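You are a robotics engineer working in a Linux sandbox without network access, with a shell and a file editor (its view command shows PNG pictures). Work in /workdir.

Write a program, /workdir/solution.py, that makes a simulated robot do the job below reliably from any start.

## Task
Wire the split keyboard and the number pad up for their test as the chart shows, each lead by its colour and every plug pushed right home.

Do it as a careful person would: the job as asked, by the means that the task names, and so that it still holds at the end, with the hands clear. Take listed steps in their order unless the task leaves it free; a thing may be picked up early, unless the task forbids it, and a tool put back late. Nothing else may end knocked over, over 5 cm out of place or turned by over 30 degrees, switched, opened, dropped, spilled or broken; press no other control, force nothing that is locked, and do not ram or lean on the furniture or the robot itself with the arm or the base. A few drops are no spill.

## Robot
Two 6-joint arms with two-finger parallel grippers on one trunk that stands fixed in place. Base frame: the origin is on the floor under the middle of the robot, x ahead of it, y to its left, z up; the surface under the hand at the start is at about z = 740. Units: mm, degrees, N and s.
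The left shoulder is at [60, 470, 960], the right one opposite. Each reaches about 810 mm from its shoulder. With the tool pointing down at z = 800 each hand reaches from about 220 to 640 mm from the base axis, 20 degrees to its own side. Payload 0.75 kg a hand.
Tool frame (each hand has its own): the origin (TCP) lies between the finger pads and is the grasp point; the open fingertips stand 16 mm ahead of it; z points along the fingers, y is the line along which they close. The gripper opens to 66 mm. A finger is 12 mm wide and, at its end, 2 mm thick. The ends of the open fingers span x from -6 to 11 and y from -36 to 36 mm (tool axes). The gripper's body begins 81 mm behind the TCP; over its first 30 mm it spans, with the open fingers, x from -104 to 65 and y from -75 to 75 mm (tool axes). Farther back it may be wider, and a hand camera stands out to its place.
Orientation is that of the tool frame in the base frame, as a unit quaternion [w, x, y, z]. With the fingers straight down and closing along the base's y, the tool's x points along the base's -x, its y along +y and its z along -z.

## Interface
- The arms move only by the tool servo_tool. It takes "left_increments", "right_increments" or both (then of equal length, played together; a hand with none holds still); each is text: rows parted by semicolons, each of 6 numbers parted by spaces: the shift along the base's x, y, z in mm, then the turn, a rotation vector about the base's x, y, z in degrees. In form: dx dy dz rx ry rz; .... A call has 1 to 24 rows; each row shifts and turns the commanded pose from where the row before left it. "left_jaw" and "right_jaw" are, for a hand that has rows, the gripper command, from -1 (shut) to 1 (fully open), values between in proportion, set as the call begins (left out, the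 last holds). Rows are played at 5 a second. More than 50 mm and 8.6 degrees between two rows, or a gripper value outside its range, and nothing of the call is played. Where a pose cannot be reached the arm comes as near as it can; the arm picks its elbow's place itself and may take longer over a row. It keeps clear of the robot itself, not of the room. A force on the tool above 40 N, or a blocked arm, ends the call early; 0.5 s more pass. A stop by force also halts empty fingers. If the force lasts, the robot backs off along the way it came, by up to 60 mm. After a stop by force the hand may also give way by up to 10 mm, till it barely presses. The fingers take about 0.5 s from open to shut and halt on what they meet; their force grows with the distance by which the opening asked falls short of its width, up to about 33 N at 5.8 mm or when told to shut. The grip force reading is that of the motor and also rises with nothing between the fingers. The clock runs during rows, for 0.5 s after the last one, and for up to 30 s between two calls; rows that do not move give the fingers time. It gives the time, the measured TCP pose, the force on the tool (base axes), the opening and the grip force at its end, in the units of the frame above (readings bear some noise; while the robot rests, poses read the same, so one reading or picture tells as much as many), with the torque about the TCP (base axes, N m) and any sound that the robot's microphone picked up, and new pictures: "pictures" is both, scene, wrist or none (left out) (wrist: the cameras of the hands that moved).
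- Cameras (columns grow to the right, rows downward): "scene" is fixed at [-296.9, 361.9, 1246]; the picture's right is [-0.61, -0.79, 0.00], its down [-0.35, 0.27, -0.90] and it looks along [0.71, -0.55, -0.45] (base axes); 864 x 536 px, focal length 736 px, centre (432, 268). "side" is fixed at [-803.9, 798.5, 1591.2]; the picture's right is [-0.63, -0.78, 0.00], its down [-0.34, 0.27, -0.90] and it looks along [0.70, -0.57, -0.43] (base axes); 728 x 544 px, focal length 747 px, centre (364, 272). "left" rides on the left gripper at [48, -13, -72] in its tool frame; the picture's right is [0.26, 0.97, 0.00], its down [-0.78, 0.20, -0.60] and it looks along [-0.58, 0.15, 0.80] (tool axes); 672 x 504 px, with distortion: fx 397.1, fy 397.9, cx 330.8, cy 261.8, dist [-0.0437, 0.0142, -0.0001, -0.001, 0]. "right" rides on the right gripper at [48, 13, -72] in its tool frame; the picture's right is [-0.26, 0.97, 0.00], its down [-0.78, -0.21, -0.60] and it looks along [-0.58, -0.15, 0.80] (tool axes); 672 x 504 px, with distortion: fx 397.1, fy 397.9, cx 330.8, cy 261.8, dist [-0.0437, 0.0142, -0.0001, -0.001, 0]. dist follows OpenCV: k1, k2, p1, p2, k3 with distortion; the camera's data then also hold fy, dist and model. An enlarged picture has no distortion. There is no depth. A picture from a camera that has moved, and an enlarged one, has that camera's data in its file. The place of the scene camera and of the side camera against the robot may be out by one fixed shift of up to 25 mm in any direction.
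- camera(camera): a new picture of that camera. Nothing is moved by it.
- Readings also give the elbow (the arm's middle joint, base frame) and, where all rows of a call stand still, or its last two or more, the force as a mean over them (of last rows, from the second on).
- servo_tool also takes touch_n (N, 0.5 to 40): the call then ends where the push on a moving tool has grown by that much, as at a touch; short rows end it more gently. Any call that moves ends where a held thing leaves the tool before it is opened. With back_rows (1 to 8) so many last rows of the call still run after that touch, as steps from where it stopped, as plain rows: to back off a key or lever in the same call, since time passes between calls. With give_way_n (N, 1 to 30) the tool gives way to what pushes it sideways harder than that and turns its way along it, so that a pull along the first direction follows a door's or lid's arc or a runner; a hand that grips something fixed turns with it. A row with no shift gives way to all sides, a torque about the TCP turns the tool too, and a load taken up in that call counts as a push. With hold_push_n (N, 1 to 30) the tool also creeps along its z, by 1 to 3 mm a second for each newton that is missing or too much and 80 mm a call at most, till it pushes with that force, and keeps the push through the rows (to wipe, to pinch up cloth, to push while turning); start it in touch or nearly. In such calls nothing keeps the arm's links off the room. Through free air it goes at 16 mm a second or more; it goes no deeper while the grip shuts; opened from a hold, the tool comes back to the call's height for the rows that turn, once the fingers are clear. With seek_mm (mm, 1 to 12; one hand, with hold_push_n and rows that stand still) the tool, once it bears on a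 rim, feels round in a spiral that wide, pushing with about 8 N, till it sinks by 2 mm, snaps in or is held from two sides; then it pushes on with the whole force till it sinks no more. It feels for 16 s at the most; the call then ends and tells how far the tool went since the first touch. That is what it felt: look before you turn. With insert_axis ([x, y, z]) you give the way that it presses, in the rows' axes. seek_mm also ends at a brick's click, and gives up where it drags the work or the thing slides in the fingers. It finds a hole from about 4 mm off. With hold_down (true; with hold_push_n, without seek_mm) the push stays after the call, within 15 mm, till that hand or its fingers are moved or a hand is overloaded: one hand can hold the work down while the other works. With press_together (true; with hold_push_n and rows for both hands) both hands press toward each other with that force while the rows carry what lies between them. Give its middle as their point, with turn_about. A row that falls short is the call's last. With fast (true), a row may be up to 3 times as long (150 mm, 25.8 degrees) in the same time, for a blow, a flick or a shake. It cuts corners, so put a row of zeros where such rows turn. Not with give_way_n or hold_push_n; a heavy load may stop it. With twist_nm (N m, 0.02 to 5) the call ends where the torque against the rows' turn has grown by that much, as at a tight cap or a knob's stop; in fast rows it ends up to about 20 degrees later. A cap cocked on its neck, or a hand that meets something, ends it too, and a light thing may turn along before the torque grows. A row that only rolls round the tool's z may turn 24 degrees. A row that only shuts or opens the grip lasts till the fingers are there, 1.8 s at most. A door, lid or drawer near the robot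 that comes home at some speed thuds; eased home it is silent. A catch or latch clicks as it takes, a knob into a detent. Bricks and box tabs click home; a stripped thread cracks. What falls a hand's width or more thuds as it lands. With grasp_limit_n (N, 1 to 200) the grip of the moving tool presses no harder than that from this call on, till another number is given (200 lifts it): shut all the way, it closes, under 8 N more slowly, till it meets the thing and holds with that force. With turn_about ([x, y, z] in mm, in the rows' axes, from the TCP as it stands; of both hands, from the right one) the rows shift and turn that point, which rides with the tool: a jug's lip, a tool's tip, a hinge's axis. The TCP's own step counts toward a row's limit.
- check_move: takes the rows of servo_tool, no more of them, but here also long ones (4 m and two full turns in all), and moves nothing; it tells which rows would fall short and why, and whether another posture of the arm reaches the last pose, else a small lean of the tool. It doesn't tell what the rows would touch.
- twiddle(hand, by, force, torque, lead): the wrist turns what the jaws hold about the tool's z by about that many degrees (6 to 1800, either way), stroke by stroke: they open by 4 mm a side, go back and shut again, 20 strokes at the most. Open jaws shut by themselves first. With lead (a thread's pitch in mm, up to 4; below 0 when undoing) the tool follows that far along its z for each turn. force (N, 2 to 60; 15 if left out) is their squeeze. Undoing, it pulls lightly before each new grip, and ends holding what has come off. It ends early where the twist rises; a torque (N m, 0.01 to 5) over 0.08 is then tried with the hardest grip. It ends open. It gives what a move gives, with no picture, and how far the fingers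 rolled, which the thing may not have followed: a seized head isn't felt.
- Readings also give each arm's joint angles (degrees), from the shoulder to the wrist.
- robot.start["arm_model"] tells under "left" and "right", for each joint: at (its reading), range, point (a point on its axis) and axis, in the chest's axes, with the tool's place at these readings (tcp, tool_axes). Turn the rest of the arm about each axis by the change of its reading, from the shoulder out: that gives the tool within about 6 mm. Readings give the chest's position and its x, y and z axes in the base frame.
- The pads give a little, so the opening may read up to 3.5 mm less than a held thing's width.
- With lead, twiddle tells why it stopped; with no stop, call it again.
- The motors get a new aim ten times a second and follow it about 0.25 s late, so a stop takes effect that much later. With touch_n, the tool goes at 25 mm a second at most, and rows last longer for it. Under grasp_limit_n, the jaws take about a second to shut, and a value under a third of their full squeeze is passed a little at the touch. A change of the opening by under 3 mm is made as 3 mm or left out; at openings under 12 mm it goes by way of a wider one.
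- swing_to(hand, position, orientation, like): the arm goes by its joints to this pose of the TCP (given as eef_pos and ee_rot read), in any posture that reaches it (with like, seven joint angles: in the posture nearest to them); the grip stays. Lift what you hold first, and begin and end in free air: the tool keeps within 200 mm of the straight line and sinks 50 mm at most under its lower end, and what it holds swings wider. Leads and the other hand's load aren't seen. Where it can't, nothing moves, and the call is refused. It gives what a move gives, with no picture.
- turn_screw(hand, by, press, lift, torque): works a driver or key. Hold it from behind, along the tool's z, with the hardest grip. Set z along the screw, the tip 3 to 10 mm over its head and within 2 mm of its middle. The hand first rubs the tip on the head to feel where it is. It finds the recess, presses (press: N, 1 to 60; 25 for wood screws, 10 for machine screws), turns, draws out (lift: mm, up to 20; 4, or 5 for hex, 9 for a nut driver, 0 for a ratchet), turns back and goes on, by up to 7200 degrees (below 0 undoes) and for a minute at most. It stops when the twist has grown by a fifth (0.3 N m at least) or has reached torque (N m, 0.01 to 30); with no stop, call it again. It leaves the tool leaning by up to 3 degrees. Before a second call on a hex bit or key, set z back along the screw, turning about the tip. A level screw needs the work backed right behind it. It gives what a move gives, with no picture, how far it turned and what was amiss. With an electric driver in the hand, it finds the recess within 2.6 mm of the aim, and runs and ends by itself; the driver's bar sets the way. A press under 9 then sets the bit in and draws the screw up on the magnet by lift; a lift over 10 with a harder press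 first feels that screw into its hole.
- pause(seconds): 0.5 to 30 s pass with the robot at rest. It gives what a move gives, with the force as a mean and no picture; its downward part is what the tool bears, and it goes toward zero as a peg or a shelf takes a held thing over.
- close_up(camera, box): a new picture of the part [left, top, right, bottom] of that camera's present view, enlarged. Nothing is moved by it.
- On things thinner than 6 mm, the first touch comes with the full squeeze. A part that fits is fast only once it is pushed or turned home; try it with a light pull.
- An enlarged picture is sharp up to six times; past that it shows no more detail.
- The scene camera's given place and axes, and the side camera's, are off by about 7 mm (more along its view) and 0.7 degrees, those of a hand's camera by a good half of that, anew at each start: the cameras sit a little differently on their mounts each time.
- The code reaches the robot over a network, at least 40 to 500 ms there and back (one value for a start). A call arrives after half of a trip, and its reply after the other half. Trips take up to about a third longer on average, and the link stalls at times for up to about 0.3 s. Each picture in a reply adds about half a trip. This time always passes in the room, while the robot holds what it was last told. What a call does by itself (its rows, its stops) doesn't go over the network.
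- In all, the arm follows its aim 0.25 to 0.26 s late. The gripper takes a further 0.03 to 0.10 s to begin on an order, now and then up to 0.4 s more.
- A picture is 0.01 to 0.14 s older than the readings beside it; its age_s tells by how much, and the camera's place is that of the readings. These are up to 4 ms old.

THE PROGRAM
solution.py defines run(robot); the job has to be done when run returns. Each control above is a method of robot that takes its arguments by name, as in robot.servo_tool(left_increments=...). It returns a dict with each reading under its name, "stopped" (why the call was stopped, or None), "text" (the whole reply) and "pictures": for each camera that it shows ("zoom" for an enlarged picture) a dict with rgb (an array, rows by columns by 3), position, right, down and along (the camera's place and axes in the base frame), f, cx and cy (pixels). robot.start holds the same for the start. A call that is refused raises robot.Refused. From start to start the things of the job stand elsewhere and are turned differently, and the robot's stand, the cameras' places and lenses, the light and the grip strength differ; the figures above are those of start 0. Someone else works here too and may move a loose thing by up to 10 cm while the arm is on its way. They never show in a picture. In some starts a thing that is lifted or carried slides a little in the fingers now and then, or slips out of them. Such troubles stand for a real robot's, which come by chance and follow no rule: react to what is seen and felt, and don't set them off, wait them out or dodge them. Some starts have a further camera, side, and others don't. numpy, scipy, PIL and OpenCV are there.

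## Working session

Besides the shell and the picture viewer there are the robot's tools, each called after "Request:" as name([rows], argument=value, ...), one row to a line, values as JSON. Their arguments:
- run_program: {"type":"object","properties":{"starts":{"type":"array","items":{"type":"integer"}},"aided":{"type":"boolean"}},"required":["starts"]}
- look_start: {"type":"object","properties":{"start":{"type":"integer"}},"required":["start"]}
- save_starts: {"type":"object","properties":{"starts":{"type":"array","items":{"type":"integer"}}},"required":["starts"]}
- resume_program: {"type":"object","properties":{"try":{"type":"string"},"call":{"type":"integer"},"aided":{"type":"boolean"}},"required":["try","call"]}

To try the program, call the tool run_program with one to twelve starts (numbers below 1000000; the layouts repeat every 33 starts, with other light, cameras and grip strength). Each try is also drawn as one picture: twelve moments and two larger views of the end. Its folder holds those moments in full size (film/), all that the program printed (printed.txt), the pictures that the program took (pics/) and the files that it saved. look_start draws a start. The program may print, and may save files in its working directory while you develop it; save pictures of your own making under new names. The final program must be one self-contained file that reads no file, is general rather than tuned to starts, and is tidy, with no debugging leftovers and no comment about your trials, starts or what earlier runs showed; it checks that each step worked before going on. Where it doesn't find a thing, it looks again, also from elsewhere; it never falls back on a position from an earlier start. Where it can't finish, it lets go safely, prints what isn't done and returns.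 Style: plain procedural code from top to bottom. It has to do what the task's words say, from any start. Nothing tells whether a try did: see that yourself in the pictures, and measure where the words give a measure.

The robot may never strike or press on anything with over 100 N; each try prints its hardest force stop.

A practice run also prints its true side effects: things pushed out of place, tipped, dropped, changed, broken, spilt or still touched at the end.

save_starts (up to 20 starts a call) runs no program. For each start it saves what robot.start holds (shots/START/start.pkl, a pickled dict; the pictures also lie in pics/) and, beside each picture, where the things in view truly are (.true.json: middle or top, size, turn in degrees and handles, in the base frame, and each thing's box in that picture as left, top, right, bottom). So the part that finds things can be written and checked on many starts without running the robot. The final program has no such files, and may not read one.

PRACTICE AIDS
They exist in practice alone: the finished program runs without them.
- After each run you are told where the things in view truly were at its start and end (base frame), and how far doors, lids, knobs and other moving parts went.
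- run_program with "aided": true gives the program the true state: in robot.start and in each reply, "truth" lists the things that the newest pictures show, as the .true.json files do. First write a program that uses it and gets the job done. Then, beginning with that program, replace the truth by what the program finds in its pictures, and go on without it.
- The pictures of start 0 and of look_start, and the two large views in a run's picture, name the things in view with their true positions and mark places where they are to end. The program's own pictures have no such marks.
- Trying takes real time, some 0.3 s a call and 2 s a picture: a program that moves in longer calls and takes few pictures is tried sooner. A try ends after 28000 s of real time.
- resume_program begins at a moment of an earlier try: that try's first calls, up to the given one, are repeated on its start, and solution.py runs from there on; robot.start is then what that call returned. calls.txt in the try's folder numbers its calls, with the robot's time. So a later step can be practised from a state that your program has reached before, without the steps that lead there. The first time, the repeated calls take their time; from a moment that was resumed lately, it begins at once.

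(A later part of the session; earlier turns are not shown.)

```bash
cd /workdir/dev; cat job.py
```

```text
from table import *  # DEV

# ---------------------------------------------------------------- plugging in

def see_held(arm, plug):
    """Fits the plug in the fingers anew. Gives the enlarged view, or None if the plug isn't there."""
    if not holds(arm, plug):
        return None
    view, held = look(arm, place(arm['pose'], PINCH - (8, 0, 0)), 1.9), plug['held']
    square = frame(turn([0, np.arctan2(held[2, 0], -held[0, 0]), 0]) @ DOWN, held[:3, 3] * (1, 0, 1))
    doubt = np.r_[3, 0.6, 2, np.radians([2, 5, 1.5])]
    pose, quality = fit_plug(view, plug['kind'], plug['colour'], view['hand'] @ square, doubt)
    jot(view, 'plug', kind=plug['kind'], colour=plug['colour'], pose=pose, quality=quality, hidden=True)  # DEV
    plug['held'] = inverse(view['hand']) @ pose
    say('held', six(plug['held'], frame(DOWN)) * [-1, 1, -1, 1, 1, 1], quality)  # DEV
    return view if quality > 0.4 else None


def see_both(arm, plug, socket, reaches, doubt):
    """Fits the held plug and the face before it anew. Gives how many patches of the face agree, or None if the plug is lost."""
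    view = see_held(arm, plug)
    if view is None:
        return None
    parts = [place(view['hand'] @ plug['held'], part) for part in plug_parts(plug['kind'])]
    views = [hiding(each, parts, 0.3) for each in (view, look(arm))]
    doubt = np.r_[[doubt] * 3, np.radians([0.5] * 3)]
    socket['face'], found, shown = fit_face(views, socket['face'], socket['patches'], reaches, 0.7, doubt)
    for v in views: jot(v, 'face', pose=socket['face'], centres=[m['centre'] for m, _ in found])  # DEV
    say('face', six(socket['face']), shown, len(found), ''.join(m['name'][0] for m, _ in found), max([norm(m[2]) for m in D['misses']]))  # DEV
    return len(found)


def pin_tip(plug):
    return plug['held'] @ frame(origin=(PINS[plug['kind']][0], 0, 0))


def hand_for(plug, mouth, tip):
    """The hand's pose that holds the plug in line with a socket, its tip at this point of the mouth's frame."""
    return mouth @ frame(origin=tip) @ inverse(pin_tip(plug))


def tip_in(arm, plug, mouth):
    return (inverse(mouth) @ arm['pose'] @ pin_tip(plug))[:3, 3]


def enter(arm, plug, mouth):
    """Feels the pin into the mouth with a light push, along the camera's line of sight."""
    sight = -place(inverse(mouth), (hand_for(plug, mouth, (0, 0, 0)) @ arm['mount'])[:3, 3])
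    sight /= sight[0]
    settle(arm, hand_for(plug, mouth, -2.5 * sight), (1.5, 0.7, 0.7), 3, pin_tip(plug)[:3, 3], stride=6)
    say('ready', tip_in(arm, plug, mouth) + 2.5 * sight)  # DEV
    go(arm, hand_for(plug, mouth, 0.7 * sight), stride=3, free=False)
    drift = np.zeros(3)
    for step in range(14):
        tip = tip_in(arm, plug, mouth)
        say('feel', step, tip[0], (tip - tip[0] * sight)[1:], arm['force'])  # DEV
        if tip[0] > 3 or arm['snapped']:
            break
        around = max(0, 0.45 * np.sqrt(step) - 0.3) * np.array([0, np.cos(2.4 * step), np.sin(2.4 * step)])
        wanted = min(tip[0] + 0.5, 1.5) * sight * (0, 1, 1) + around + (tip[0] + 0.5, 0, 0)
        if go(arm, hand_for(plug, mouth, wanted - drift), push=(4 + 0.3 * step) * mouth[:3, 0], free=False)['stopped']:
            break
        drift += 0.4 * np.clip(tip_in(arm, plug, mouth) - wanted, -2, 2) * (0, 1, 1)


def push_home(arm, plug, mouth):
    """Pushes the plug in along its axis, harder and harder, and once more when it has snapped."""
    length, force = PINS[plug['kind']][0], 4
    for _ in range(20):
        tip, home = tip_in(arm, plug, mouth), arm['snapped']
        ahead = np.clip(length - 1 - tip[0], 1, 6 if force < 12 else 1)
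        stopped = go(arm, hand_for(plug, mouth, (tip[0] + ahead, 0, 0)), push=force * mouth[:3, 0], stride=4, free=False)['stopped']
        now = tip_in(arm, plug, mouth)
        say('push', force, now, arm['snapped'], arm['force'])  # DEV
        if not arm['snapped'] and (now[0] - tip[0] < 2.5 or now[0] > length - 2):
            force += 8
        if home or stopped or force > 36 or not holds(arm, plug):
            break


def insert(arm, plug, socket):
    """Brings the held plug to its socket and pushes it in. Tells whether it snapped home."""
    if see_held(arm, plug) is None:
        return False
    start, hand = arm['pose'], hand_for(plug, mouth_of(socket), (-22, 0, 0))
    go(arm, moved(start, (min(0, hand[0, 3] - 40 - start[0, 3]), 0, 0)), moved(hand, (-40, 0, CARRY - hand[2, 3])),
       moved(hand, (-10, 0, 15)), stride=25)
    go(arm, hand)
    if not see_both(arm, plug, socket, (6, 3, 1.5, 1), 5):
        return False
    for attempt in range(3):
        go(arm, hand_for(plug, mouth_of(socket), (-12, 0, 0)), stride=10)
        if not see_both(arm, plug, socket, (3, 1.5, 1), 2):
            return False
        mouth, arm['snapped'] = mouth_of(socket), False
        enter(arm, plug, mouth)
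        push_home(arm, plug, mouth)
        say('TRY', plug['kind'], socket['device'], attempt, 'home', arm['snapped'], tip_in(arm, plug, mouth))  # DEV
        if arm['snapped']:
            return True
        go(arm, hand_for(plug, mouth, tip_in(arm, plug, mouth) * (0, 1, 1) - (4, 0, 0)), stride=6, free=False)
    return False


def push_again(arm, socket, out):
    """Takes hold of a plug that stands out of its socket by so much, and pushes it home. Tells whether it snapped."""
    mouth, width = mouth_of(socket), BODIES[socket['kind']][0]
    pose = mouth @ frame(origin=(-out, 0, 0))
    hand = pose @ hand_pose((0, 0, 0), 0, socket['tilt'])
    hand = moved(hand, place(pose, (-HOLD, 0, -1)) - place(hand, PINCH))
    settle(arm, backed(hand, 0, 20), 1.5, 2, opening=width + 13)
    settle(arm, hand, 1, 2, stride=6)
    play(arm, [arm['aim']] * 4, 0)
    plug = {'kind': socket['kind'], 'held': inverse(arm['pose']) @ pose, 'grip': {'behind': HOLD, 'width': width}}
    arm['snapped'] = False
    if holds(arm, plug):
        push_home(arm, plug, mouth)
    say('PUSH AGAIN', out, arm['snapped'])  # DEV
    let_go(arm, width)
    return arm['snapped']


# ---------------------------------------------------------------- the job

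CHART = [('white', 'tester', 'MIC'), ('white', 'microphone', 'OUT'), ('black', 'tester', 'POWER'), ('black', 'supply', 'OUT'),
         ('red', 'right half', 'LINK'), ('red', 'left half', 'LINK'), ('yellow', 'number pad', 'USB'), ('yellow', 'tester', 'PAD'),
         ('blue', 'left half', 'USB'), ('blue', 'tester', 'KEYS')]  # the two ends of each lead, the left one first


def working_order(job, sockets):
    """The sockets in an order in which the leads that are in cover as few free plugs as may be, and no lead is pushed far."""
    leads = list(zip(sockets[::2], sockets[1::2]))

    def cover(lead, later):
        left, right = (mouth_of(socket)[:2, 3] for socket in lead)
        angles = np.linspace(0, np.pi, 40)[:, None]
        loop = (left + right) / 2 + np.cos(angles) * (left - right) / 2 - np.sin(angles) ** 0.5 * (130 + norm(left - right) / 4, 0)
        plugs = [middle_of(socket['plug']['pose'])[:2] for socket in later if socket['plug']]
        return sum(max(0, 1 - norm(loop - plug, axis=1).min() / 45)
                   + sum(6 * max(0, 1 - norm(end - (25, 0) - plug) / 75) for end in (left, right)) for plug in plugs)

    def push(socket):
        outward = np.sign(mouth_of(socket)[1, 3] - mouth_of(mate_of(job, socket))[1, 3])
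        return outward * (socket['plug']['pose'][1, 3] - mouth_of(socket)[1, 3]) if socket['plug'] else np.inf

    costs = np.array([[cover(lead, later) for later in leads] for lead in leads])
    order = min(itertools.permutations(range(len(leads))), key=lambda order: sum(costs[pair] for pair in itertools.combinations(order, 2)))
    say('ORDER', [leads[k][0]['colour'] for k in order], costs)  # DEV
    return [socket for k in order for socket in sorted(leads[k], key=push)]


def check_socket(job, socket):
    """Looks at a socket, notes whether a plug is in it and home, and pushes on one that stands out. Tells whether it was seen."""
    seen = face_again(take_arm(job, socket['side']), socket)
    if seen is None and survey(job, socket):
        seen = face_again(job['arms'][socket['side']], socket)
    if seen is None:
        return False
    view, empty = seen
    out = None if empty else gap_at(socket, view)
    if out is None:
        socket['filled'] = socket['home'] = socket['home'] and not empty
    else:
        socket['filled'] = True
        socket['home'] = out < (2 if socket['home'] else 0.5) or push_again(job['arms'][socket['side']], socket, out)
    return True


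def fetch(job, socket):
    """Finds a socket's plug, frees it if need be, and takes it up with the hand that serves the socket. Gives the plug, or None."""
    missed, sweeps = [], itertools.cycle((34, 48, 62))
    for _ in range(9):
        plug = find_plug(job, socket)
        if plug is None:
            return None
        say('PLUG', plug['colour'], plug['kind'], six(plug['pose']), socket['device'], 'room', row_line(job, plug['pose'][1, 3]) - middle_of(plug['pose'])[0])  # DEV
        grip = min((make_grip(plug, behind, socket['tilt']) for behind in (HOLD, 13, 21)), key=lambda grip: round(grip['squeeze'] / 3))
        if not missed and can_take(job, socket['side'], plug['kind'], plug['pose'], grip):
            if pick_up(job, socket['side'], socket, grip):
                return plug
            missed.append(grip['behind'])
        elif len(missed) > 3 or not move_plug(job, socket, missed):
            sweep(job, socket, next(sweeps))
            missed.clear()
    return None


def plug_in(job, socket):
    """Sees to it that a socket has its plug home. Tells whether anything had to be done."""
    for attempt in range(4):
        if not check_socket(job, socket) or socket['home'] or attempt == 3:
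            return attempt > 0
        if socket['filled']:
            continue
        arm, plug = job['arms'][socket['side']], fetch(job, socket)
        if plug is None:
            return True
        socket['filled'] = socket['home'] = insert(arm, plug, socket)
        if socket['home'] or not holds(arm, plug):
            let_go(arm, plug['grip']['width'])
        else:
            go(arm, backed(arm['pose'], 15, 0), backed(arm['pose'], 40, CARRY - arm['pose'][2, 3]), stride=15)
            put_down(arm, plug, next(free_places(job, socket), plug['pose']))
            if 'screws' in FACES[socket['device']]:
                push_to_rail(job, socket['device'])


def prepare(job):
    """Finds the devices, their sockets and the plugs. Gives the sockets that can be served, in the order to serve them in."""
    for arm in job['arms'].values():
        calibrate(arm)
    if not find_row(job):
        return []
    for device in FACES:
        if 'screws' in FACES[device]:
            push_to_rail(job, device)
        for socket in sorted(job['sockets'], key=lambda socket: socket['across']):
            if socket['device'] == device:
                survey(job, socket)
    sockets = [socket for socket in job['sockets'] if 'face' in socket and 'face' in mate_of(job, socket)]
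    for stand in STANDS[4::-1]:
        overview(job, sockets, *stand)
    for socket in sorted(sockets, key=lambda socket: -max(socket['hints'], key=lambda hint: hint[0], default=(0, (0, 0)))[1][1]):
        find_plug(job, socket)
    return working_order(job, sockets)


def run(robot):
    robot = Spy(robot)  # DEV
    job = {'arms': {side: make_arm(robot, side) for side in PARK}, 'chance': np.random.default_rng(0), 'sockets': []}
    for colour, device, label in CHART:
        kind, across = FACES[device]['sockets'][label]
        job['sockets'].append({'colour': colour, 'device': device, 'label': label, 'kind': kind, 'across': across,
                               'filled': False, 'home': False, 'plug': None, 'hints': []})
    job = restore(robot) or job  # DEV
    order = prepare(job) if 'order' not in job else job['order']  # DEV-ALT order = prepare(job)
    job['order'] = order  # DEV
    for _ in range(3):
        busy = False
        for socket in order:
            if job.get('at') not in (None, (socket['colour'], socket['device'])): continue  # DEV
            job['at'] = (socket['colour'], socket['device']); checkpoint(socket['colour'] + ' ' + socket['device'], job); job['at'] = None  # DEV
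            busy |= plug_in(job, socket)
            say('RESULT', socket['colour'], socket['device'], socket['home'])  # DEV
            if D['calls'] > 1300: break  # DEV
        if not busy:
            break
    for side, arm in job['arms'].items():
        fly(arm, hand_pose(PARK[side]), OPEN)
    for socket in job['sockets']:
        if not socket['home']:
            print('Not done: the %(colour)s lead is not in the %(label)s socket of the %(device)s.' % socket)
```

```bash
cd /workdir/dev; cat table.py
```

```text
from devices import *  # DEV

# ---------------------------------------------------------------- finding the plugs on the table

STANDS = list(itertools.product((-10, -24, 0), (460, 300, 120, -60, -240)))  # for overviews: the hand's tilt, its y from the tester's


def bench(job):
    """The corners of the table before the devices."""
    return job['places']['tester'][:2] + BENCH


def middle_of(pose):
    return place(pose, MIDDLE)


def row_line(job, y):
    """How far ahead the devices' faces stand at this place along the row."""
    places = np.array(sorted(job['places'].values(), key=lambda point: point[1]))
    return np.interp(y, places[:, 1], places[:, 0])


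def mate_of(job, socket):
    return next(other for other in job['sockets'] if other['colour'] == socket['colour'] and other is not socket)


def spots_near(job, view, socket, point, radius):
    """Where plugs of a socket's colour seem to lie within a radius of a point: (score, pose), the best first."""
    low, high = np.clip(point[:2] + np.outer((-1, 1), (1, 1)) * (radius + 60), *(bench(job) + [(-50, 0), (70, 50)]))
    spots = spot_plugs(view, socket['kind'], socket['colour'], np.int32(low), np.int32(high))
    return [(score, pose) for score, pose in spots if norm(middle_of(pose)[:2] - point[:2]) < radius]


def best_fit(view, colour, kinds, guesses):
    """The plug that the view bears out best, of these kinds and near one of these poses, or None."""
    doubt = np.r_[10, 10, 10, np.radians([4, 4, 10])]
    fits = [(*fit_plug(view, kind, colour, guess, doubt), kind) for kind in sorted(kinds) for guess in guesses]
    pose, quality, kind = max(fits, key=lambda fit: fit[1])
    jot(view, 'plug', kind=kind, colour=colour, pose=pose, quality=quality)  # DEV
    say('   fit', colour, kind, six(pose), quality, sorted([round(float(f[1]), 2) for f in fits])[::-1][1:])  # DEV
    return {'colour': colour, 'kind': kind, 'pose': pose} if quality > 0.48 else None


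def over(job, point):
    """Takes a hand to where its camera looks down on a point of the table. Gives its arm."""
    arm = take_arm(job, 'left' if point[1] > 0 else 'right')
    point = (min(point[0], row_line(job, point[1]) - 45), max(point[1], arm['wall'] + 100), 885)
    poses = [backed(hand_pose(point, yaw, tilt), back, 0)
             for tilt, back in ((-15, 5), (0, 15), (15, 45), (30, 90)) for yaw in (0, 45, -45)]
    fly(arm, next((pose for pose in poses if can_reach(arm, pose)), poses[-3]), OPEN)
    return arm


def look_down_on(job, socket, point, radius):
    """Looks from above for a socket's plug near a point. Gives the plug, with the clutter around it, or None."""
    arm, mate = over(job, point), mate_of(job, socket)
    view = look(arm)
    spots = spots_near(job, view, socket, point, radius)
    say('down on', socket['colour'], point, radius, [(round(float(s), 2), np.int32(middle_of(p)[:2] - point[:2])) for s, p in spots])  # DEV
    for score, guess in spots[:3]:
        middle = middle_of(guess)
        if mate['filled'] and norm(middle[:2] - mouth_of(mate)[:2, 3]) < 75 and abs((heading(guess) + 90) % 180 - 90) < 20:
            continue
        if not mate['filled'] and mate['plug'] and norm(middle - middle_of(mate['plug']['pose'])) < 45:
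            continue
        if norm(middle[:2] - point[:2]) > 55:
            socket['hints'].append((1 + score, middle, 50))
            continue
        near, kinds = look(arm, middle, 2.5), {socket['kind'], socket['kind'] if mate['filled'] else mate['kind']}
        plug = best_fit(near, socket['colour'], kinds, (guess, guess @ frame(turn([0, 0, np.pi]), 2 * MIDDLE)))
        if plug and plug['kind'] == socket['kind']:
            return {**plug, 'clutter': clutter_around(plug, [near, view])}
    return None


def overview(job, sockets, tilt, y):
    """Looks at a part of the table from high up, and notes for these sockets where their plugs may lie."""
    centre = job['places']['tester'] + (-200, y, 0)
    arm = take_arm(job, 'left' if centre[1] > 0 else 'right')
    fly(arm, hand_pose((max(centre[0], 230), centre[1], 1000), 0, tilt), OPEN)
    view = look(arm)
    for socket in sockets:
        outward = np.sign(mouth_of(socket)[1, 3] - mouth_of(mate_of(job, socket))[1, 3])
        for score, pose in spots_near(job, view, socket, centre + (80, 0, 0), 260)[:4]:
            beyond = outward * (pose[1, 3] - mouth_of(socket)[1, 3])
            socket['hints'].append((score + np.clip(beyond + 90, -200, 0) / 400, middle_of(pose), 55))
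            jot(view, 'points', points=[middle_of(pose)])  # DEV
    say('overview', tilt, y, [[(round(float(h[0]), 2), *np.int32(h[1][:2])) for h in s['hints']] for s in sockets][:1])  # DEV


def find_plug(job, socket):
    """Looks for a socket's free plug: where it was last seen, and then all over the table. Gives the plug, or None."""
    last, socket['plug'] = socket['plug'], None
    expected = (last['pose'] if last else mouth_of(socket))[1, 3] - job['places']['tester'][1]
    stands = sorted(STANDS, key=lambda stand: abs(stand[1] - expected) + 8 * abs(stand[0] + 10))
    hints, tried = socket['hints'], []
    if last:
        hints.append((2, middle_of(last['pose']), 130))
    while not socket['plug'] and len(tried) < 12 and (hints or stands):
        hints.sort(key=lambda hint: hint[0])
        if stands and (not hints or hints[-1][0] < 0.3 + 0.02 * len(stands)):
            overview(job, [socket], *stands.pop(0))
            continue
        _, point, radius = hints.pop()
        if all(norm(point - other) > 25 for other in tried):
            tried.append(point)
            socket['plug'] = look_down_on(job, socket, point, radius)
    hints.clear()
    return socket['plug']


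# ---------------------------------------------------------------- taking plugs up and laying them down
# A grip: how far behind its shoulder a plug is held, the hand's tilt, its lean to the side, whether it is turned
# about, and the room between the plug and each open finger.

HOLD = 17.0  # how far behind its shoulder a plug is best held


def clutter_points(plug):
    return place(level_frame(plug['pose']), np.c_[plug['clutter'], np.zeros(len(plug['clutter']))])


def make_grip(plug, behind, tilt, lean=0, turned=0):
    """A grip whose open fingers keep inside the clutter around the plug; 'squeeze' tells how tight that is."""
    width = BODIES[plug['kind']][0] if behind < BODY + 5 else CORD + 1
    along, across = plug['clutter'].T
    gaps = [sign * across[(abs(along + behind) < 7) & (sign * across > width / 2 + 3 * (behind > BODY))] - width / 2 for sign in (1, -1)]
    gaps = np.array([np.sort(np.r_[each, np.full(9, 99)])[8] for each in gaps])
    left, right = np.clip(gaps - 2, 3, 6.5)
    return {'behind': behind, 'tilt': tilt, 'lean': lean, 'turned': turned, 'width': width,
            'opening': width + left + right, 'aside': (left - right) / 2, 'squeeze': np.clip(9 - gaps, 0, 6).sum()}


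def backed(hand, back, up):
    """The hand drawn back and up, square to the line along which its fingers close."""
    ahead = np.cross(hand[:3, 1], (0, 0, 1))
    return moved(hand, (up * np.cross(ahead, hand[:3, 1]) - back * ahead) / norm(ahead))


def grasp_pose(kind, pose, grip):
    """The hand's pose for a grip on a plug that lies at this pose, with the open fingertips just down on the table."""
    hand = hand_pose((0, 0, 0), heading(pose) + grip['turned'], grip['tilt'], grip['lean'])
    hand = moved(hand, place(level_frame(pose), (-grip['behind'], grip['aside'], 0)) - place(hand, PINCH))
    lowest = place(hand, np.vstack(both_fingers(FINGER[:4], grip['opening'])))[:, 2].min()
    return backed(hand, 0, middle_of(pose)[2] - BODIES[kind][1] / 2 - lowest)


def can_take(job, side, kind, pose, grip):
    """Whether a hand can come down on a plug with this grip, clear of the devices and of the plugs that are in."""
    hand = grasp_pose(kind, pose, grip)
    x, y, z = place(hand, np.vstack(both_fingers(FINGER, grip['opening']) + [GRIPPER, CAMERA])).T
    room = row_line(job, y) - x - 5
    for socket in job['sockets']:
        if socket['filled']:
            room -= 42 * ((abs(y - mouth_of(socket)[1, 3]) < 24) & (z > TABLE + 15))
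    return room[z < TABLE + 85].min() > 0 and all(can_reach(job['arms'][side], backed(hand, *way)) for way in ((0, 0), (15, 32), (0, 70)))


def look_close(job, arm, socket, hand):
    """Looks at a socket's plug from a pose of the hand just over it and fits it anew. Tells whether it still lies there."""
    plug = socket['plug']
    fly(arm, hand, 45)
    view = look(arm, middle_of(plug['pose']), 1.6)
    guesses = [moved(plug['pose'], middle_of(pose) - middle_of(plug['pose']))
               for _, pose in spots_near(job, view, socket, middle_of(plug['pose']), 35)[:2]]
    seen = best_fit(view, plug['colour'], {plug['kind']}, guesses + [plug['pose']])
    plug.update(seen or {})
    return seen is not None


def let_go(arm, width):
    """Eases the push off, opens the fingers just enough and takes them away upward."""
    hand = arm['pose']
    go(arm, hand, free=False)
    play(arm, [arm['aim']] * 2, width + 12)
    go(arm, backed(hand, 2, 20), backed(hand, 20, 75), stride=20)


def holds(arm, plug):
    return plug['grip']['width'] - 3.5 < arm['width'] < plug['grip']['width'] + (0.5 if plug['grip']['behind'] < BODY else 1.5)


def pick_up(job, side, socket, grip):
    """Takes a socket's plug off the table and lifts it. Tells whether it is in the fingers."""
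    arm, plug = take_arm(job, side), socket['plug']
    say('PICK', side, {k: round(float(v), 1) for k, v in grip.items()})  # DEV
    plug['grip'] = grip
    if not look_close(job, arm, socket, backed(grasp_pose(plug['kind'], plug['pose'], {**grip, 'behind': min(grip['behind'], 25)}), 15, 32)):
        return False
    hand = grasp_pose(plug['kind'], plug['pose'], grip)
    settle(arm, backed(hand, 0, 17), 1.5, 2, opening=grip['opening'])
    go(arm, backed(hand, 0, -1), stride=6, free=False)
    say('down', six(arm['pose'], hand))  # DEV
    go(arm, moved(arm['pose'], (0, 0, 0.4)), free=False)
    play(arm, [arm['aim']] * 4, 0)
    plug['held'] = inverse(arm['pose']) @ plug['pose']
    say('gripped', arm['width'], holds(arm, plug), six(plug['held'], frame(DOWN)) * [-1, 1, -1, 1, 1, 1])  # DEV
    if not holds(arm, plug):
        let_go(arm, grip['opening'] - 10)
        return False
    along, across = plug['clutter'].T
    beside = (along > 5 - grip['behind']) & (along < PINS[plug['kind']][0]) & (abs(across) < BODIES[plug['kind']][0] / 2 + 4)
    if min(np.sum(beside & (across > 0)), np.sum(beside & (across < 0))) > 12:
        hand = moved(hand, plug['pose'][:3, 0] * (along[beside].min() - PINS[plug['kind']][0]) * (1, 1, 0) + (0, 0, 2))
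        say('BACK OUT')  # DEV
        go(arm, hand, stride=10, free=False)
    go(arm, backed(hand, 0, CARRY - hand[2, 3] if grip['behind'] < BODY else 35), stride=20)
    return holds(arm, plug)


def put_down(arm, plug, pose):
    """Lays the held plug on the table, placed and turned as the pose is."""
    hand = grasp_pose(plug['kind'], pose, {**plug['grip'], 'lean': 0, 'aside': 0})
    go(arm, moved(hand, (0, 0, arm['pose'][2, 3] - hand[2, 3])), moved(hand, (0, 0, 16)), stride=25)
    for height in (9, 4, -1, -6, -11, -16):
        if go(arm, moved(hand, (0, 0, height)), stride=6, free=False)['stopped'] or arm['pose'][2, 3] > hand[2, 3] + height + 2.5:
            break
    say('put', height, arm['pose'][:3, 3] - hand[:3, 3])  # DEV
    go(arm, moved(arm['pose'], (0, 0, 1.5)), free=False)
    let_go(arm, plug['grip']['width'])
    plug['pose'] = pose


def free_places(job, socket):
    """Places on the table where the hand that serves a socket could take its plug, the best first."""
    plug, (low, high) = socket['plug'], bench(job)
    clutter = clutter_points(plug)[::4]
    grip = make_grip({**plug, 'clutter': np.zeros((0, 2))}, HOLD, socket['tilt'])
    old, goal, ranked = middle_of(plug['pose']), mouth_of(socket)[:3, 3] - (120, 0, 0), []
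    for x, y, most in itertools.product(np.arange(280, high[0] - 50, 15), np.arange(low[1] + 120, high[1] - 50, 20), (90, 45)):
        new = frame(turn([0, 0, np.radians(np.clip(heading(plug['pose']), -most, most))]), (x, y, old[2])) @ frame(origin=-MIDDLE)
        way = norm(middle_of(new) - old)
        around = place(inverse(new), clutter)
        crowd = np.sum((abs(around[:, 0] + 12) < 32) & (abs(around[:, 1]) < 24))
        if way > 25:
            ranked.append((way + 0.6 * norm(middle_of(new) - goal) + 20 * np.sqrt(crowd) + (90 - most) / 2 + 15 * job['chance'].random(), new))
    for _, new in sorted(ranked, key=lambda entry: entry[0])[:400]:
        away = np.sign(new[1, 3] - job['arms'][socket['side']]['pivots'][0, 1])
        if all(can_take(job, socket['side'], plug['kind'], moved(new, shift), grip) for shift in ((-15, 0, 0), (15, 30 * away, 0))):
            yield new


def move_plug(job, socket, missed):
    """Lays a socket's plug on a free place where the hand that serves the socket can take it. Tells whether any hand got at it."""
    plug, ways = socket['plug'], []
    for behind, tilt, lean, turned in itertools.product((HOLD, 9, 24, 39, 47), (20, 5, 30, -10), (0, 8, -8, 15, -15), (0, 180)):
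        grip = make_grip(plug, behind, tilt, lean, turned)
        cost = grip['squeeze'] + abs(lean) / 3 + abs(tilt - 20) / 20 + turned / 60 + abs(behind - HOLD) / 10
        cost += sum(8 * (abs(behind - other) < 10) for other in missed) + len(missed) * job['chance'].random()
        ways += [(cost + (side != socket['side']), side, grip) for side in PARK]
    ways = (way for way in sorted(ways, key=lambda way: way[0]) if can_take(job, way[1], plug['kind'], plug['pose'], way[2]))
    ways = list(itertools.islice(ways, 12))
    for new in itertools.islice(free_places(job, socket), 60 if ways else 0):
        for _, side, grip in ways:
            if can_take(job, side, plug['kind'], new, {**grip, 'lean': 0}):
                say('MOVE to', six(new))  # DEV
                if pick_up(job, side, socket, grip):
                    put_down(job['arms'][side], plug, new)
                    missed.clear()
                else:
                    missed.append(grip['behind'])
                return True
    return False


def sweep(job, socket, behind):
    """Sweeps a plug that no hand can take toward the middle of the table, with the shut fingertips set down beside its cord."""
    plug, spot = socket['plug'], place(socket['plug']['pose'], (-behind, 0, 0))
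    room = row_line(job, spot[1]) - spot[0]
    way, corner, tilts, length = (-1, HEEL, (40, 32, 25), 70 - room) if room < spot[0] - 230 else (1, TOE, (-15, -25, -32), 280 - spot[0])
    others = clutter_points(plug) - middle_of(plug['pose'])
    free = np.sort(np.r_[way * others[(abs(others[:, 1]) < 22) & (way * others[:, 0] > 12), 0], np.full(9, 200)])[8] - 20
    length = max(np.clip(free, length - 24, length), 25)

    def hand_at(tilt):
        hand = hand_pose((0, 0, 0), 0, tilt)
        return moved(hand, place(plug['pose'], (-behind, 0, 0)) - place(hand, corner) - (7 * way, 0, BODIES[plug['kind']][1] / 2))

    options = [(side, tilt) for tilt in tilts for side in (('left', 'right') if spot[1] > 0 else ('right', 'left'))]
    side, tilt = next(((side, tilt) for side, tilt in options
                       if all(can_reach(job['arms'][side], moved(hand_at(tilt), (shift * way, 0, 0))) for shift in (-8, length + 7))), options[-2])
    say('SWEEP', side, tilt, way, 'room', room, 'length', length)  # DEV
    arm = take_arm(job, side)
    look_close(job, arm, socket, moved(hand_at(tilt), middle_of(plug['pose']) - spot + (min(0, 45 * way), 0, 45)))
    hand = hand_at(tilt)
    settle(arm, moved(hand, (14 * way, 0, 20)), 1.5, 2, opening=0)
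    go(arm, moved(hand, (0, 0, 17)), stride=6, free=False)
    hand[0, 3] += way * max(0, way * (arm['pose'][0, 3] - hand[0, 3]) - 1)
    go(arm, hand, stride=6, free=False)
    say('set down', arm['pose'][:3, 3] - hand_at(tilt)[:3, 3])  # DEV
    hand[2, 3] = arm['pose'][2, 3] + 0.5
    go(arm, moved(hand, (way * (length + 4), 0, 0)), stride=10, free=False)
    go(arm, moved(hand, (way * length, 0, 15)), moved(hand, (way * length, 0, 90)))
    plug['pose'] = moved(plug['pose'], (way * length, 0, 0))
```

```bash
cd /workdir/dev; cat plugs.py fingers.py hooks.py log.sh view.py
```

```text
from faces import *  # DEV

# ---------------------------------------------------------------- the plugs
# A plug's frame: origin in its shoulder, where the pin leaves the body; x toward the tip, z up.

TABLE = 740.0
BODY, BOOT = 28.0, 10.0  # the lengths of a plug's body and of the boot behind it
MIDDLE = np.array([-BODY / 2, 0, 0])
CORD = 4.5  # the thickness of a lead
BODIES = {'small jack': (10.87, 10.87), 'large jack': (14.83, 14.83), 'power': (11.86, 11.86),
          'narrow usb': (15, 8.9), 'wide usb': (16, 9.9)}  # width, height
PINS = {'small jack': (14, 3.4, 3.4), 'large jack': (30, 6.25, 6.25), 'power': (9.5, 5.5, 5.5),
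        'narrow usb': (6.5, 8.3, 2.6), 'wide usb': (9, 12, 4.6)}  # length, width, height
TINTS = {'red': (1, -1, 0), 'yellow': (0, 1, -1), 'blue': (-1, 0, 1),
         'white': (1 / 3, 1 / 3, 1 / 3), 'black': (-1 / 3, -1 / 3, -1 / 3)}  # mixes of red, green and blue that grow with each colour


def plug_parts(kind):
    """The corner points of the convex parts of a plug: body, boot and pin."""
    (width, height), (length, broad, thick) = BODIES[kind], PINS[kind]
    angles = np.radians(np.arange(0, 360, 15) + 7.5)
    circle = np.stack([np.cos(angles), np.sin(angles)], 1)

    def ring(x, width, height, radius):
        return np.c_[np.full(len(angles), x), np.sign(circle) * [width / 2 - radius, height / 2 - radius] + radius * circle]

    flat = 'usb' in kind
    bevel = 1.4 if flat else 1.1
    body = [ring(x, width - 2 * less, height - 2 * less, (bevel if flat else width / 2) - less)
            for depth, less in ((0, bevel), (0.3 * bevel, 0.3 * bevel), (bevel, 0)) for x in (-depth, depth - BODY)]
    boot = [ring(x, 2 * radius, 2 * radius, radius) for x, radius in ((-BODY, 3.8), (-BODY - BOOT, 2.8))]
    pin = [ring(x, broad - 2 * less, thick - 2 * less, 0.1 if flat else broad / 2 - less)
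           for x, less in ((0, 0), (length - 2, 0), (length, 0.7 if flat else 0.25 * broad))]
    return [np.vstack(part) for part in (body, boot, pin)]


def outline(view, pose, parts, spacing):
    """Points on the visible outline of a plug, their outward directions in the picture, and which lie on the pin."""
    shown = [pixels(view, place(pose, part)).astype(np.float32) for part in parts]
    hulls = [cv2.convexHull(spots, returnPoints=False)[:, 0] for spots in shown]
    rims = [spots[hull] for spots, hull in zip(shown, hulls)]
    from_ahead = place(inverse(pose), view['pose'][:3, 3])[0] > 0
    rows = []
    for index, (part, hull, rim) in enumerate(zip(parts, hulls, rims)):
        covers = rims[:1] if index else rims[1:2 + from_ahead]
        ring = np.vstack([rim, rim[:1]])
        run = np.r_[0, np.cumsum(norm(np.diff(ring, axis=0), axis=1))]
        for at in np.arange(spacing / 2, run[-1], spacing):
            k = np.searchsorted(run, at) - 1
            share = (at - run[k]) / (run[k + 1] - run[k])
            out = (ring[k + 1] - ring[k])[::-1] * [1, -1] / (run[k + 1] - run[k])
            probe = tuple(map(float, ring[k] + share * (ring[k + 1] - ring[k]) + 2 * out))
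            point = part[hull[k]] * (1 - share) + part[hull[(k + 1) % len(hull)]] * share
            if point[0] > 0.5 - BODY - BOOT and all(cv2.pointPolygonTest(cover, probe, False) < 0 for cover in covers):
                rows.append(np.r_[point, out, index])
    rows = np.array(rows)
    return rows[:, :3], rows[:, 3:5], rows[:, 5] == 2


def find_edges(view, colour, spots, outs, on_pin, reach):
    """For each point of an outline: where the nearest sharp edge lies, how sharp it is (0 to 1), and whether it is in view."""
    steps = np.arange(-int(reach) - 2, int(reach) + 3)
    sides = np.stack([-outs[:, 1], outs[:, 0]], 1)
    grid = spots[:, None] + steps[None, :, None] * outs[:, None]
    rgb = np.mean([cv2.remap(view['soft'], (grid + k * sides[:, None]).astype(np.float32), None, cv2.INTER_LINEAR,
                             borderMode=cv2.BORDER_REPLICATE) for k in (-3, -1.5, 0, 1.5, 3)], 0)
    level, own = rgb.mean(2), rgb @ TINTS[colour]
    fall = np.where(on_pin[:, None], abs(level[:, :-2] - level[:, 2:]), own[:, :-2] - own[:, 2:]) / (level.mean(1, keepdims=True) + 15)
    crests = np.clip(fall[:, 1:-1], 0, None) * (fall[:, 1:-1] >= fall[:, :-2]) * (fall[:, 1:-1] > fall[:, 2:])
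    best = np.argmax(np.sqrt(crests) * np.exp(-0.5 * (steps[2:-2] / reach) ** 2), 1)
    rows = np.arange(len(spots))
    before, at, after = (fall[rows, best + k] for k in range(3))
    offset = steps[2:-2][best] + np.clip(0.5 * (before - after) / (before - 2 * at + after - 1e-9), -1, 1)
    shown = sample(view['clear'], spots[:, None] + np.array([-3, 3])[:, None] * outs[:, None]).min(1) > 0.99
    return spots + outs * offset[:, None], shown * crests[rows, best] ** 2 / (crests[rows, best] ** 2 + 0.06 ** 2), shown


def fit_plug(view, kind, colour, guess, doubt):
    """The pose of a plug from its outline, and the share of that outline that the picture bears out."""
    parts, middle, step = plug_parts(kind), frame(origin=MIDDLE), np.zeros(6)

    def posed(step):
        return guess @ middle @ nudge(step) @ inverse(middle)

    def offsets(step):
        return ((pixels(view, place(posed(step), points)) - edges) * outs).sum(1) / scale

    for reach in (3, 2, 1.5, 1, 0.6, 0.4):
        scale = view['focal'][0] / norm(posed(step)[:3, 3] - view['pose'][:3, 3])
        points, outs, on_pin = outline(view, posed(step), parts, 1.2 * scale)
        edges, sharp, shown = find_edges(view, colour, pixels(view, place(posed(step), points)), outs, on_pin, max(2, reach * scale))
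        weight = sharp * np.where(on_pin, 0.6 if 'usb' in kind else 0.3, 1) / (reach / 4)
        step = solve(lambda step: (offsets(step) * weight)[:, None], step, doubt, 2)
    return posed(step), (sharp * np.exp(-0.5 * (offsets(step) / max(0.25, 0.9 / scale)) ** 2)).sum() / max(shown.sum(), 0.3 * len(shown))


def table_map(view, plane, low, high, density=1):
    """The view as it falls on a part of a frame's x-y plane (rows along x), and where it is clear."""
    x, y = np.meshgrid(*[np.arange(start, end, 1 / density) for start, end in zip(low, high)], indexing='ij')
    spots = pixels(view, place(plane, np.stack([x, y, 0 * x], -1)))
    return sample(view['rgb'], spots), cv2.erode(np.float32(sample(view['clear'], spots) > 0.99), np.ones((3, 3)))


def colour_share(rgb, clear, colour):
    """From 0 to 1: whether a pixel of a map of the table may have a lead's colour."""
    light = rgb.mean(2)
    if colour not in ('white', 'black'):
        return clear * np.clip((rgb @ TINTS[colour] / (light + 8) - (0.5 if colour == 'red' else 0.3)) / 0.2, 0, 1)
    plain = clear * np.clip((0.45 - np.ptp(rgb, axis=2) / (light + 15)) / 0.1, 0, 1)
    sign = 1 if colour == 'white' else -1
    even = cv2.morphologyEx(clear * sign * np.log((cv2.blur(light, (3, 3)) + 8) / (np.median(light) + 8)), cv2.MORPH_CLOSE, np.ones((7, 7)))
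    return plain * np.clip((cv2.morphologyEx(even, cv2.MORPH_TOPHAT, np.ones((35, 35))) - 0.08) / 0.15, 0, 1)


def spot_plugs(view, kind, colour, low, high):
    """Where plugs of a colour seem to lie in a part of the table: (score, pose), the best first."""
    width, height = BODIES[kind]
    level, eye = TABLE + height / 2, view['pose'][:3, 3]
    rgb, clear = table_map(view, frame(origin=(0, 0, level)), low, high)
    own = np.float32(colour_share(rgb, clear, colour))
    seeds = 2 * np.argwhere(cv2.blur(own, (5, 5))[::2, ::2] > 0.6)
    if not len(seeds):
        return []
    rgb = cv2.GaussianBlur(rgb, (0, 0), 0.7)
    rise = np.stack(np.gradient(rgb @ TINTS[colour]), -1) / (rgb.mean(2, keepdims=True) + 10)
    rise = cv2.GaussianBlur(np.float32(clear[..., None] * rise / np.hypot(norm(rise, axis=2, keepdims=True), 0.07)), (0, 0), 0.8)
    layers, nearby = np.dstack([rise, own, 1 - clear]), cv2.dilate(cv2.blur(own, (3, 3)), np.ones((15, 15)))
    # Edges of the plug seen from above: place along it, half-width there, half-height there; ends have a half-width of zero.
    end = BODY / 2
    edges = [(x, width / 2, height / 2) for x in np.linspace(3 - end, end - 3, 5)]
    edges += [(-end - x, radius, radius) for x, radius in ((6, 3.2), (14, CORD / 2), (20, CORD / 2))]
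    slopes, yaws = (seeds + low - eye[:2]) / (eye[2] - level), np.radians(np.arange(0, 360, 6))
    scores = np.zeros((len(seeds), len(yaws)))
    for k, yaw in enumerate(yaws):
        along, across = turn([0, 0, yaw])[:2, :2].T

        def at(points, image=layers):
            return sample(image, (seeds[:, None] + points)[..., ::-1])

        def falling(points, out):
            seen = at(points)
            return np.clip(-seen[..., :2] @ out, 0, 1) + 0.25 * seen[..., 3]

        x, side, top = np.transpose(edges)
        slant = abs(slopes @ across)[:, None]
        reach = np.where((side != top) & ('usb' in kind), side + 0.8 * top * slant, np.hypot(side, top * slant))
        flanks = [falling(x[:, None] * along + sign * reach[..., None] * across, sign * across) for sign in (-1, 1)]
        reach = end + 0.3 * height * abs(slopes @ along)[:, None, None]
        corners = np.outer((-1, 1), across) * (width / 2 - 2)
        ends = [falling(sign * reach * along + corners, sign * along).mean(1) for sign in (-1, 1)]
        filled = at(np.outer((-9, -3, 3, 9), along))[..., 2:].sum(2).mean(1)
        cord = at(np.outer((-1, 1), along) * (end + 42), nearby) @ (1, -1)
        parts = [flank[:, :5].mean(1) for flank in flanks] + [np.mean(flanks, (0, 2), where=np.arange(8) > 4), np.mean(ends, 0)]
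        scores[:, k] = np.prod(parts, 0) ** 0.25 * filled * (1 + 0.1 * cord)
    best, found = scores.max(1), []
    for index in np.argsort(-best)[:np.sum(best > 0.35)]:
        if all(norm(seeds[index] - seeds[other]) > 16 for other in found):
            found.append(index)
    return [(best[k], frame(turn([0, 0, yaws[scores[k].argmax()]]), np.r_[seeds[k] + low, level]) @ frame(origin=-MIDDLE))
            for k in found]


def level_frame(pose):
    return frame(turn([0, 0, np.radians(heading(pose))]), pose[:3, 3])


def clutter_around(plug, views):
    """The points, in a plug's level frame, where other things have sharp edges; the first view that shows a place counts."""
    parts = [place(plug['pose'], part) for part in plug_parts(plug['kind'])]
    sharp, known = False, False
    for view in views:
        rgb, clear = table_map(hiding(view, parts, 0.4), level_frame(plug['pose']), (-160, -120), (60, 120), 2)
        steep = 2 * np.hypot(*np.gradient(np.log(cv2.GaussianBlur(rgb, (0, 0), 0.7) + 12), axis=(0, 1))).max(2)
        clear = cv2.erode(clear, np.ones((2, 2))) > 0
        sharp, known = np.where(known, sharp, clear & (steep > 0.2)), known | clear
    return np.argwhere(sharp) / 2 + (-160, -120)
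from plugs import *  # DEV

# ---------------------------------------------------------------- the fingers, in the tool frame

TOE, HEEL = np.array([-2.1, 0, 15.7]), np.array([7.6, 0, 16])  # the corners of a fingertip, far from the camera and near it
PINCH = np.array([2.75, 0, 11.5])  # where the axis of a held plug passes between the fingertips
FINGER = np.array([TOE, HEEL, (-2.1, 2.1, 15.7), (7.6, 2.1, 16), (-9, 1.9, -4), (11.9, 10.2, -4), (-19.5, 4.8, -34),
                   (16, 3.4, -24), (16.2, 18.3, -24), (-28, 7, -58), (20, 7, -50), (22, 36, -58)])  # y counts from its pad


def both_fingers(points, width):
    return [(points + (0, width / 2, 0)) * (1, side, 1) for side in (1, -1)]


def fit_mount(view, width):
    """The camera's true place on the hand, from the outline of the fingertips in a view given in the tool frame, and a quality."""
    near, far = both_fingers(FINGER[[[4, 0], [0, 1], [3, 5]]], width)
    lines = np.vstack([near, far[:, ::-1]])
    points = (lines[:, :1] + np.diff(lines, axis=1) * np.linspace(0.1, 0.9, 12)[:, None]).reshape(-1, 3)
    along = np.diff(pixels(view, lines), axis=1)[:, 0]
    outs = np.repeat(along[:, ::-1] * [1, -1] / norm(along, axis=1)[:, None], 12, 0)
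    local = place(inverse(view['pose']), points)
    shifts = np.mgrid[-11:11.1:0.8, -11:11.1:0.8, -18:18.1:2].reshape(3, -1).T
    spots = pixels(view, place(view['pose'], local + shifts[:, None]))
    light = np.log(view['soft'].mean(2) + 8)
    contrast = np.clip(sample(light, spots + 3 * outs) - sample(light, spots - 3 * outs), -0.2, 0.2).mean(1)
    step = np.r_[shifts[contrast.argmax()], 0, 0, 0]

    def seen(step):
        return pixels(view, place(view['pose'] @ nudge(step), local))

    def misses(step):
        return (((seen(step) - edges) * outs).sum(1) * sharp * 4 / reach)[:, None]

    for reach in (6, 4, 3):
        edges, sharp, _ = find_edges(view, 'black', seen(step), outs, np.zeros(len(outs), bool), reach)
        step = solve(misses, step, np.r_[4, 4, 6, np.radians([0.3] * 3)], 2)
    return view['pose'] @ inverse(nudge(step)), np.mean(sharp * (abs(misses(step)[:, 0]) < 1))
"""Development hooks: logging, picture keeping, checkpoints."""
import sys, os, time, pickle, cv2, numpy as np
np.set_printoptions(precision=2, suppress=True, linewidth=200)
D = {'calls': 0, 'views': 0, 'out': None, 't0': time.time(), 'truth': {}, 'moves': []}
def say(*a):
    if D['out'] is None: D['out'] = open('out.txt', 'w', buffering=1)
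    print(*[('%.2f' % x if isinstance(x, (float, np.floating)) else x) for x in a], file=D['out'])
def six(T, ref=None):
    from scipy.spatial.transform import Rotation
    if ref is not None: T = np.linalg.inv(ref) @ T
    return np.r_[T[:3, 3], np.degrees(Rotation.from_matrix(T[:3, :3]).as_rotvec())]
def trace_move(arm, reply, options, rows):
    extra = [l for l in reply['text'].split('\n') if not l.startswith(('time', 'left_', 'right_', 'chest', 'left joints', 'right joints'))]
    extra = [l[:90] for l in extra if not l.startswith('stops so far')]; opt = {k: v for k, v in options.items() if 'increments' not in k and 'jaw' not in k}
    say('    #%d %s' % (D['calls'], arm['side'][0]), rows, 'at', arm['pose'][:3, 3], 'aim', arm['aim'][:3, 3] - arm['pose'][:3, 3], 'F', np.round(arm['force']), 'w', arm['width'], opt or '', *extra, 't%.0f/%.0f' % (reply['time'], time.time() - D['t0']))
    D['moves'].append((D['calls'], arm['side'], arm['pose'], arm['aim'], arm['joints'], arm['force']))
def trace_view(arm, view):
    os.makedirs('v', exist_ok=True)
    n = view['n'] = D['calls']
    cv2.imwrite('v/%04d.png' % n, view['rgb'][:, :, ::-1].astype(np.uint8), [cv2.IMWRITE_PNG_COMPRESSION, 1])
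    meta = {k: v for k, v in view.items() if k not in ('rgb', 'soft', 'grey', 'clear')}
    meta.update(side=arm['side'], width=arm['width'], joints=arm['joints'], truth=D.get('last truth'))
    pickle.dump(meta, open('v/%04d.pkl' % n, 'wb'))
def jot(view, tag, **data):
    with open('marks.pkl', 'ab') as f: pickle.dump((view.get('n'), tag, data), f)
class Spy:
    def __init__(s, robot): s.robot = robot; s.start = robot.start; s.Refused = robot.Refused
    def __getattr__(s, name):
        if name.startswith('__'): raise AttributeError(name)
        f = getattr(s.robot, name)
        def call(**k):
            D['calls'] += 1
            r = f(**k)
            if r.get('truth'): D['last truth'] = r['truth']
            return r
        return call
    def __reduce__(s): return (int, (0,))
def checkpoint(name, state):
    pickle.dump((state, D['calls']), open('cp_%04d_%s.pkl' % (D['calls'], name.replace(' ', '_')), 'wb'))
    say('CHECKPOINT', D['calls'], name)
def restore(robot):
    """If this is a resumed try, the checkpoint whose readings match."""
    import glob
    if robot.start['time'] < 1: return None
    want = open('/workdir/tmp/resume.txt').read().split()
    start = os.getcwd().split('_start')[-1]
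    path = [p for p in want if '_start%s/' % start in p][0]
    state, D['calls'] = pickle.load(open(path, 'rb'))
    for arm in state['arms'].values(): arm['robot'] = robot
    say('RESUMED', path)
    return state
#!/bin/bash
# log.sh RUN_START [pattern]: the main lines of a try
f=/workdir/runs/${1/_/_start}/out.txt
grep -v '^    #' $f | grep -E "${2:-^(ORDER|PLUG|PICK|MOVE|SWEEP|TRY|PUSH|gap|gripped|BACK|RESULT|CHECKP)}" | sed -E 's/np\.(float64|int32)//g; s/array//g; s/, dtype=int32//g; s/  +/ /g; s/(\.[0-9])[0-9]+ /\1 /g' | tr -d "'" | cut -c1-${3:-150}
"""view.py RUN n1,n2,.. [cols] [w] : pictures with overlays"""
import sys,pickle; sys.path.insert(0,'/workdir/dev'); sys.path.insert(0,'/workdir')
from job import *
from montage import montage
def load(run,n):
    m=pickle.load(open(f'/workdir/runs/{run}/v/{n:04d}.pkl','rb')); rgb=cv2.imread(f'/workdir/runs/{run}/v/{n:04d}.png')[:,:,::-1].copy()
    rgb=rgb.astype(np.float32); m.update(rgb=rgb,soft=cv2.GaussianBlur(rgb,(0,0),1.0),grey=rgb.mean(2),clear=np.ones(rgb.shape[:2],np.float32))
    return hiding(m,[place(m['hand'],f) for f in both_fingers(FINGER,m['width'])],0.4)
def marks(run):
    out=[]
    try:
        with open(f'/workdir/runs/{run}/marks.pkl','rb') as f:
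            while True: out.append(pickle.load(f))
    except (EOFError,FileNotFoundError): return out
def line(im,pts,c,closed=True): cv2.polylines(im,[np.int32(np.reshape(pts,(-1,2))*16)],closed,c,1,cv2.LINE_AA,4)
def overlay(v,ms,gain=1.4):
    im=np.clip(v['rgb'][:,:,::-1]*gain,0,255).astype(np.uint8).copy()
    for n,tag,d in ms:
        if n!=v['n']: continue
        if tag=='plug':
            for part in plug_parts(d['kind']): line(im,cv2.convexHull(pixels(v,place(d['pose'],part)).astype(np.float32)),(0,255,0))
            if d.get('hidden'):
                for f in both_fingers(FINGER,v['width']): line(im,cv2.convexHull(pixels(v,place(v['hand'],f)).astype(np.float32)),(255,128,0))
        if tag=='face':
            cs=d.get('centres',[])
            for c in d.get('shown',[]): cv2.circle(im,tuple(np.int32(pixels(v,place(d['pose'],c)))),6,(0,0,255),1)
            for c in cs: cv2.circle(im,tuple(np.int32(pixels(v,place(d['pose'],c)))),3,(0,255,255),-1)
        if tag=='points':
            for c in d['points']: cv2.circle(im,tuple(np.int32(pixels(v,c))),3,(255,0,255),-1)
    return im[::-1,::-1]
if __name__=='__main__':
    ims=[];lab=[];rest=[]
    for a in sys.argv[1:]:
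        if ':' not in a: rest.append(a); continue
        run,ns=a.split(':'); run=run.replace('_','_start'); ms=marks(run)
        for n in ns.split(','):
            v=load(run,int(n.rstrip('p'))); ims.append(overlay(v,[] if n.endswith('p') else ms)); lab.append(a.split(':')[0]+' '+n)
    cols=int(rest[0]) if rest else 3; w=int(rest[1]) if len(rest)>1 else 500
    cv2.imwrite('/workdir/tmp/m.png',montage(ims,cols,(w,w*3//4),lab))
```

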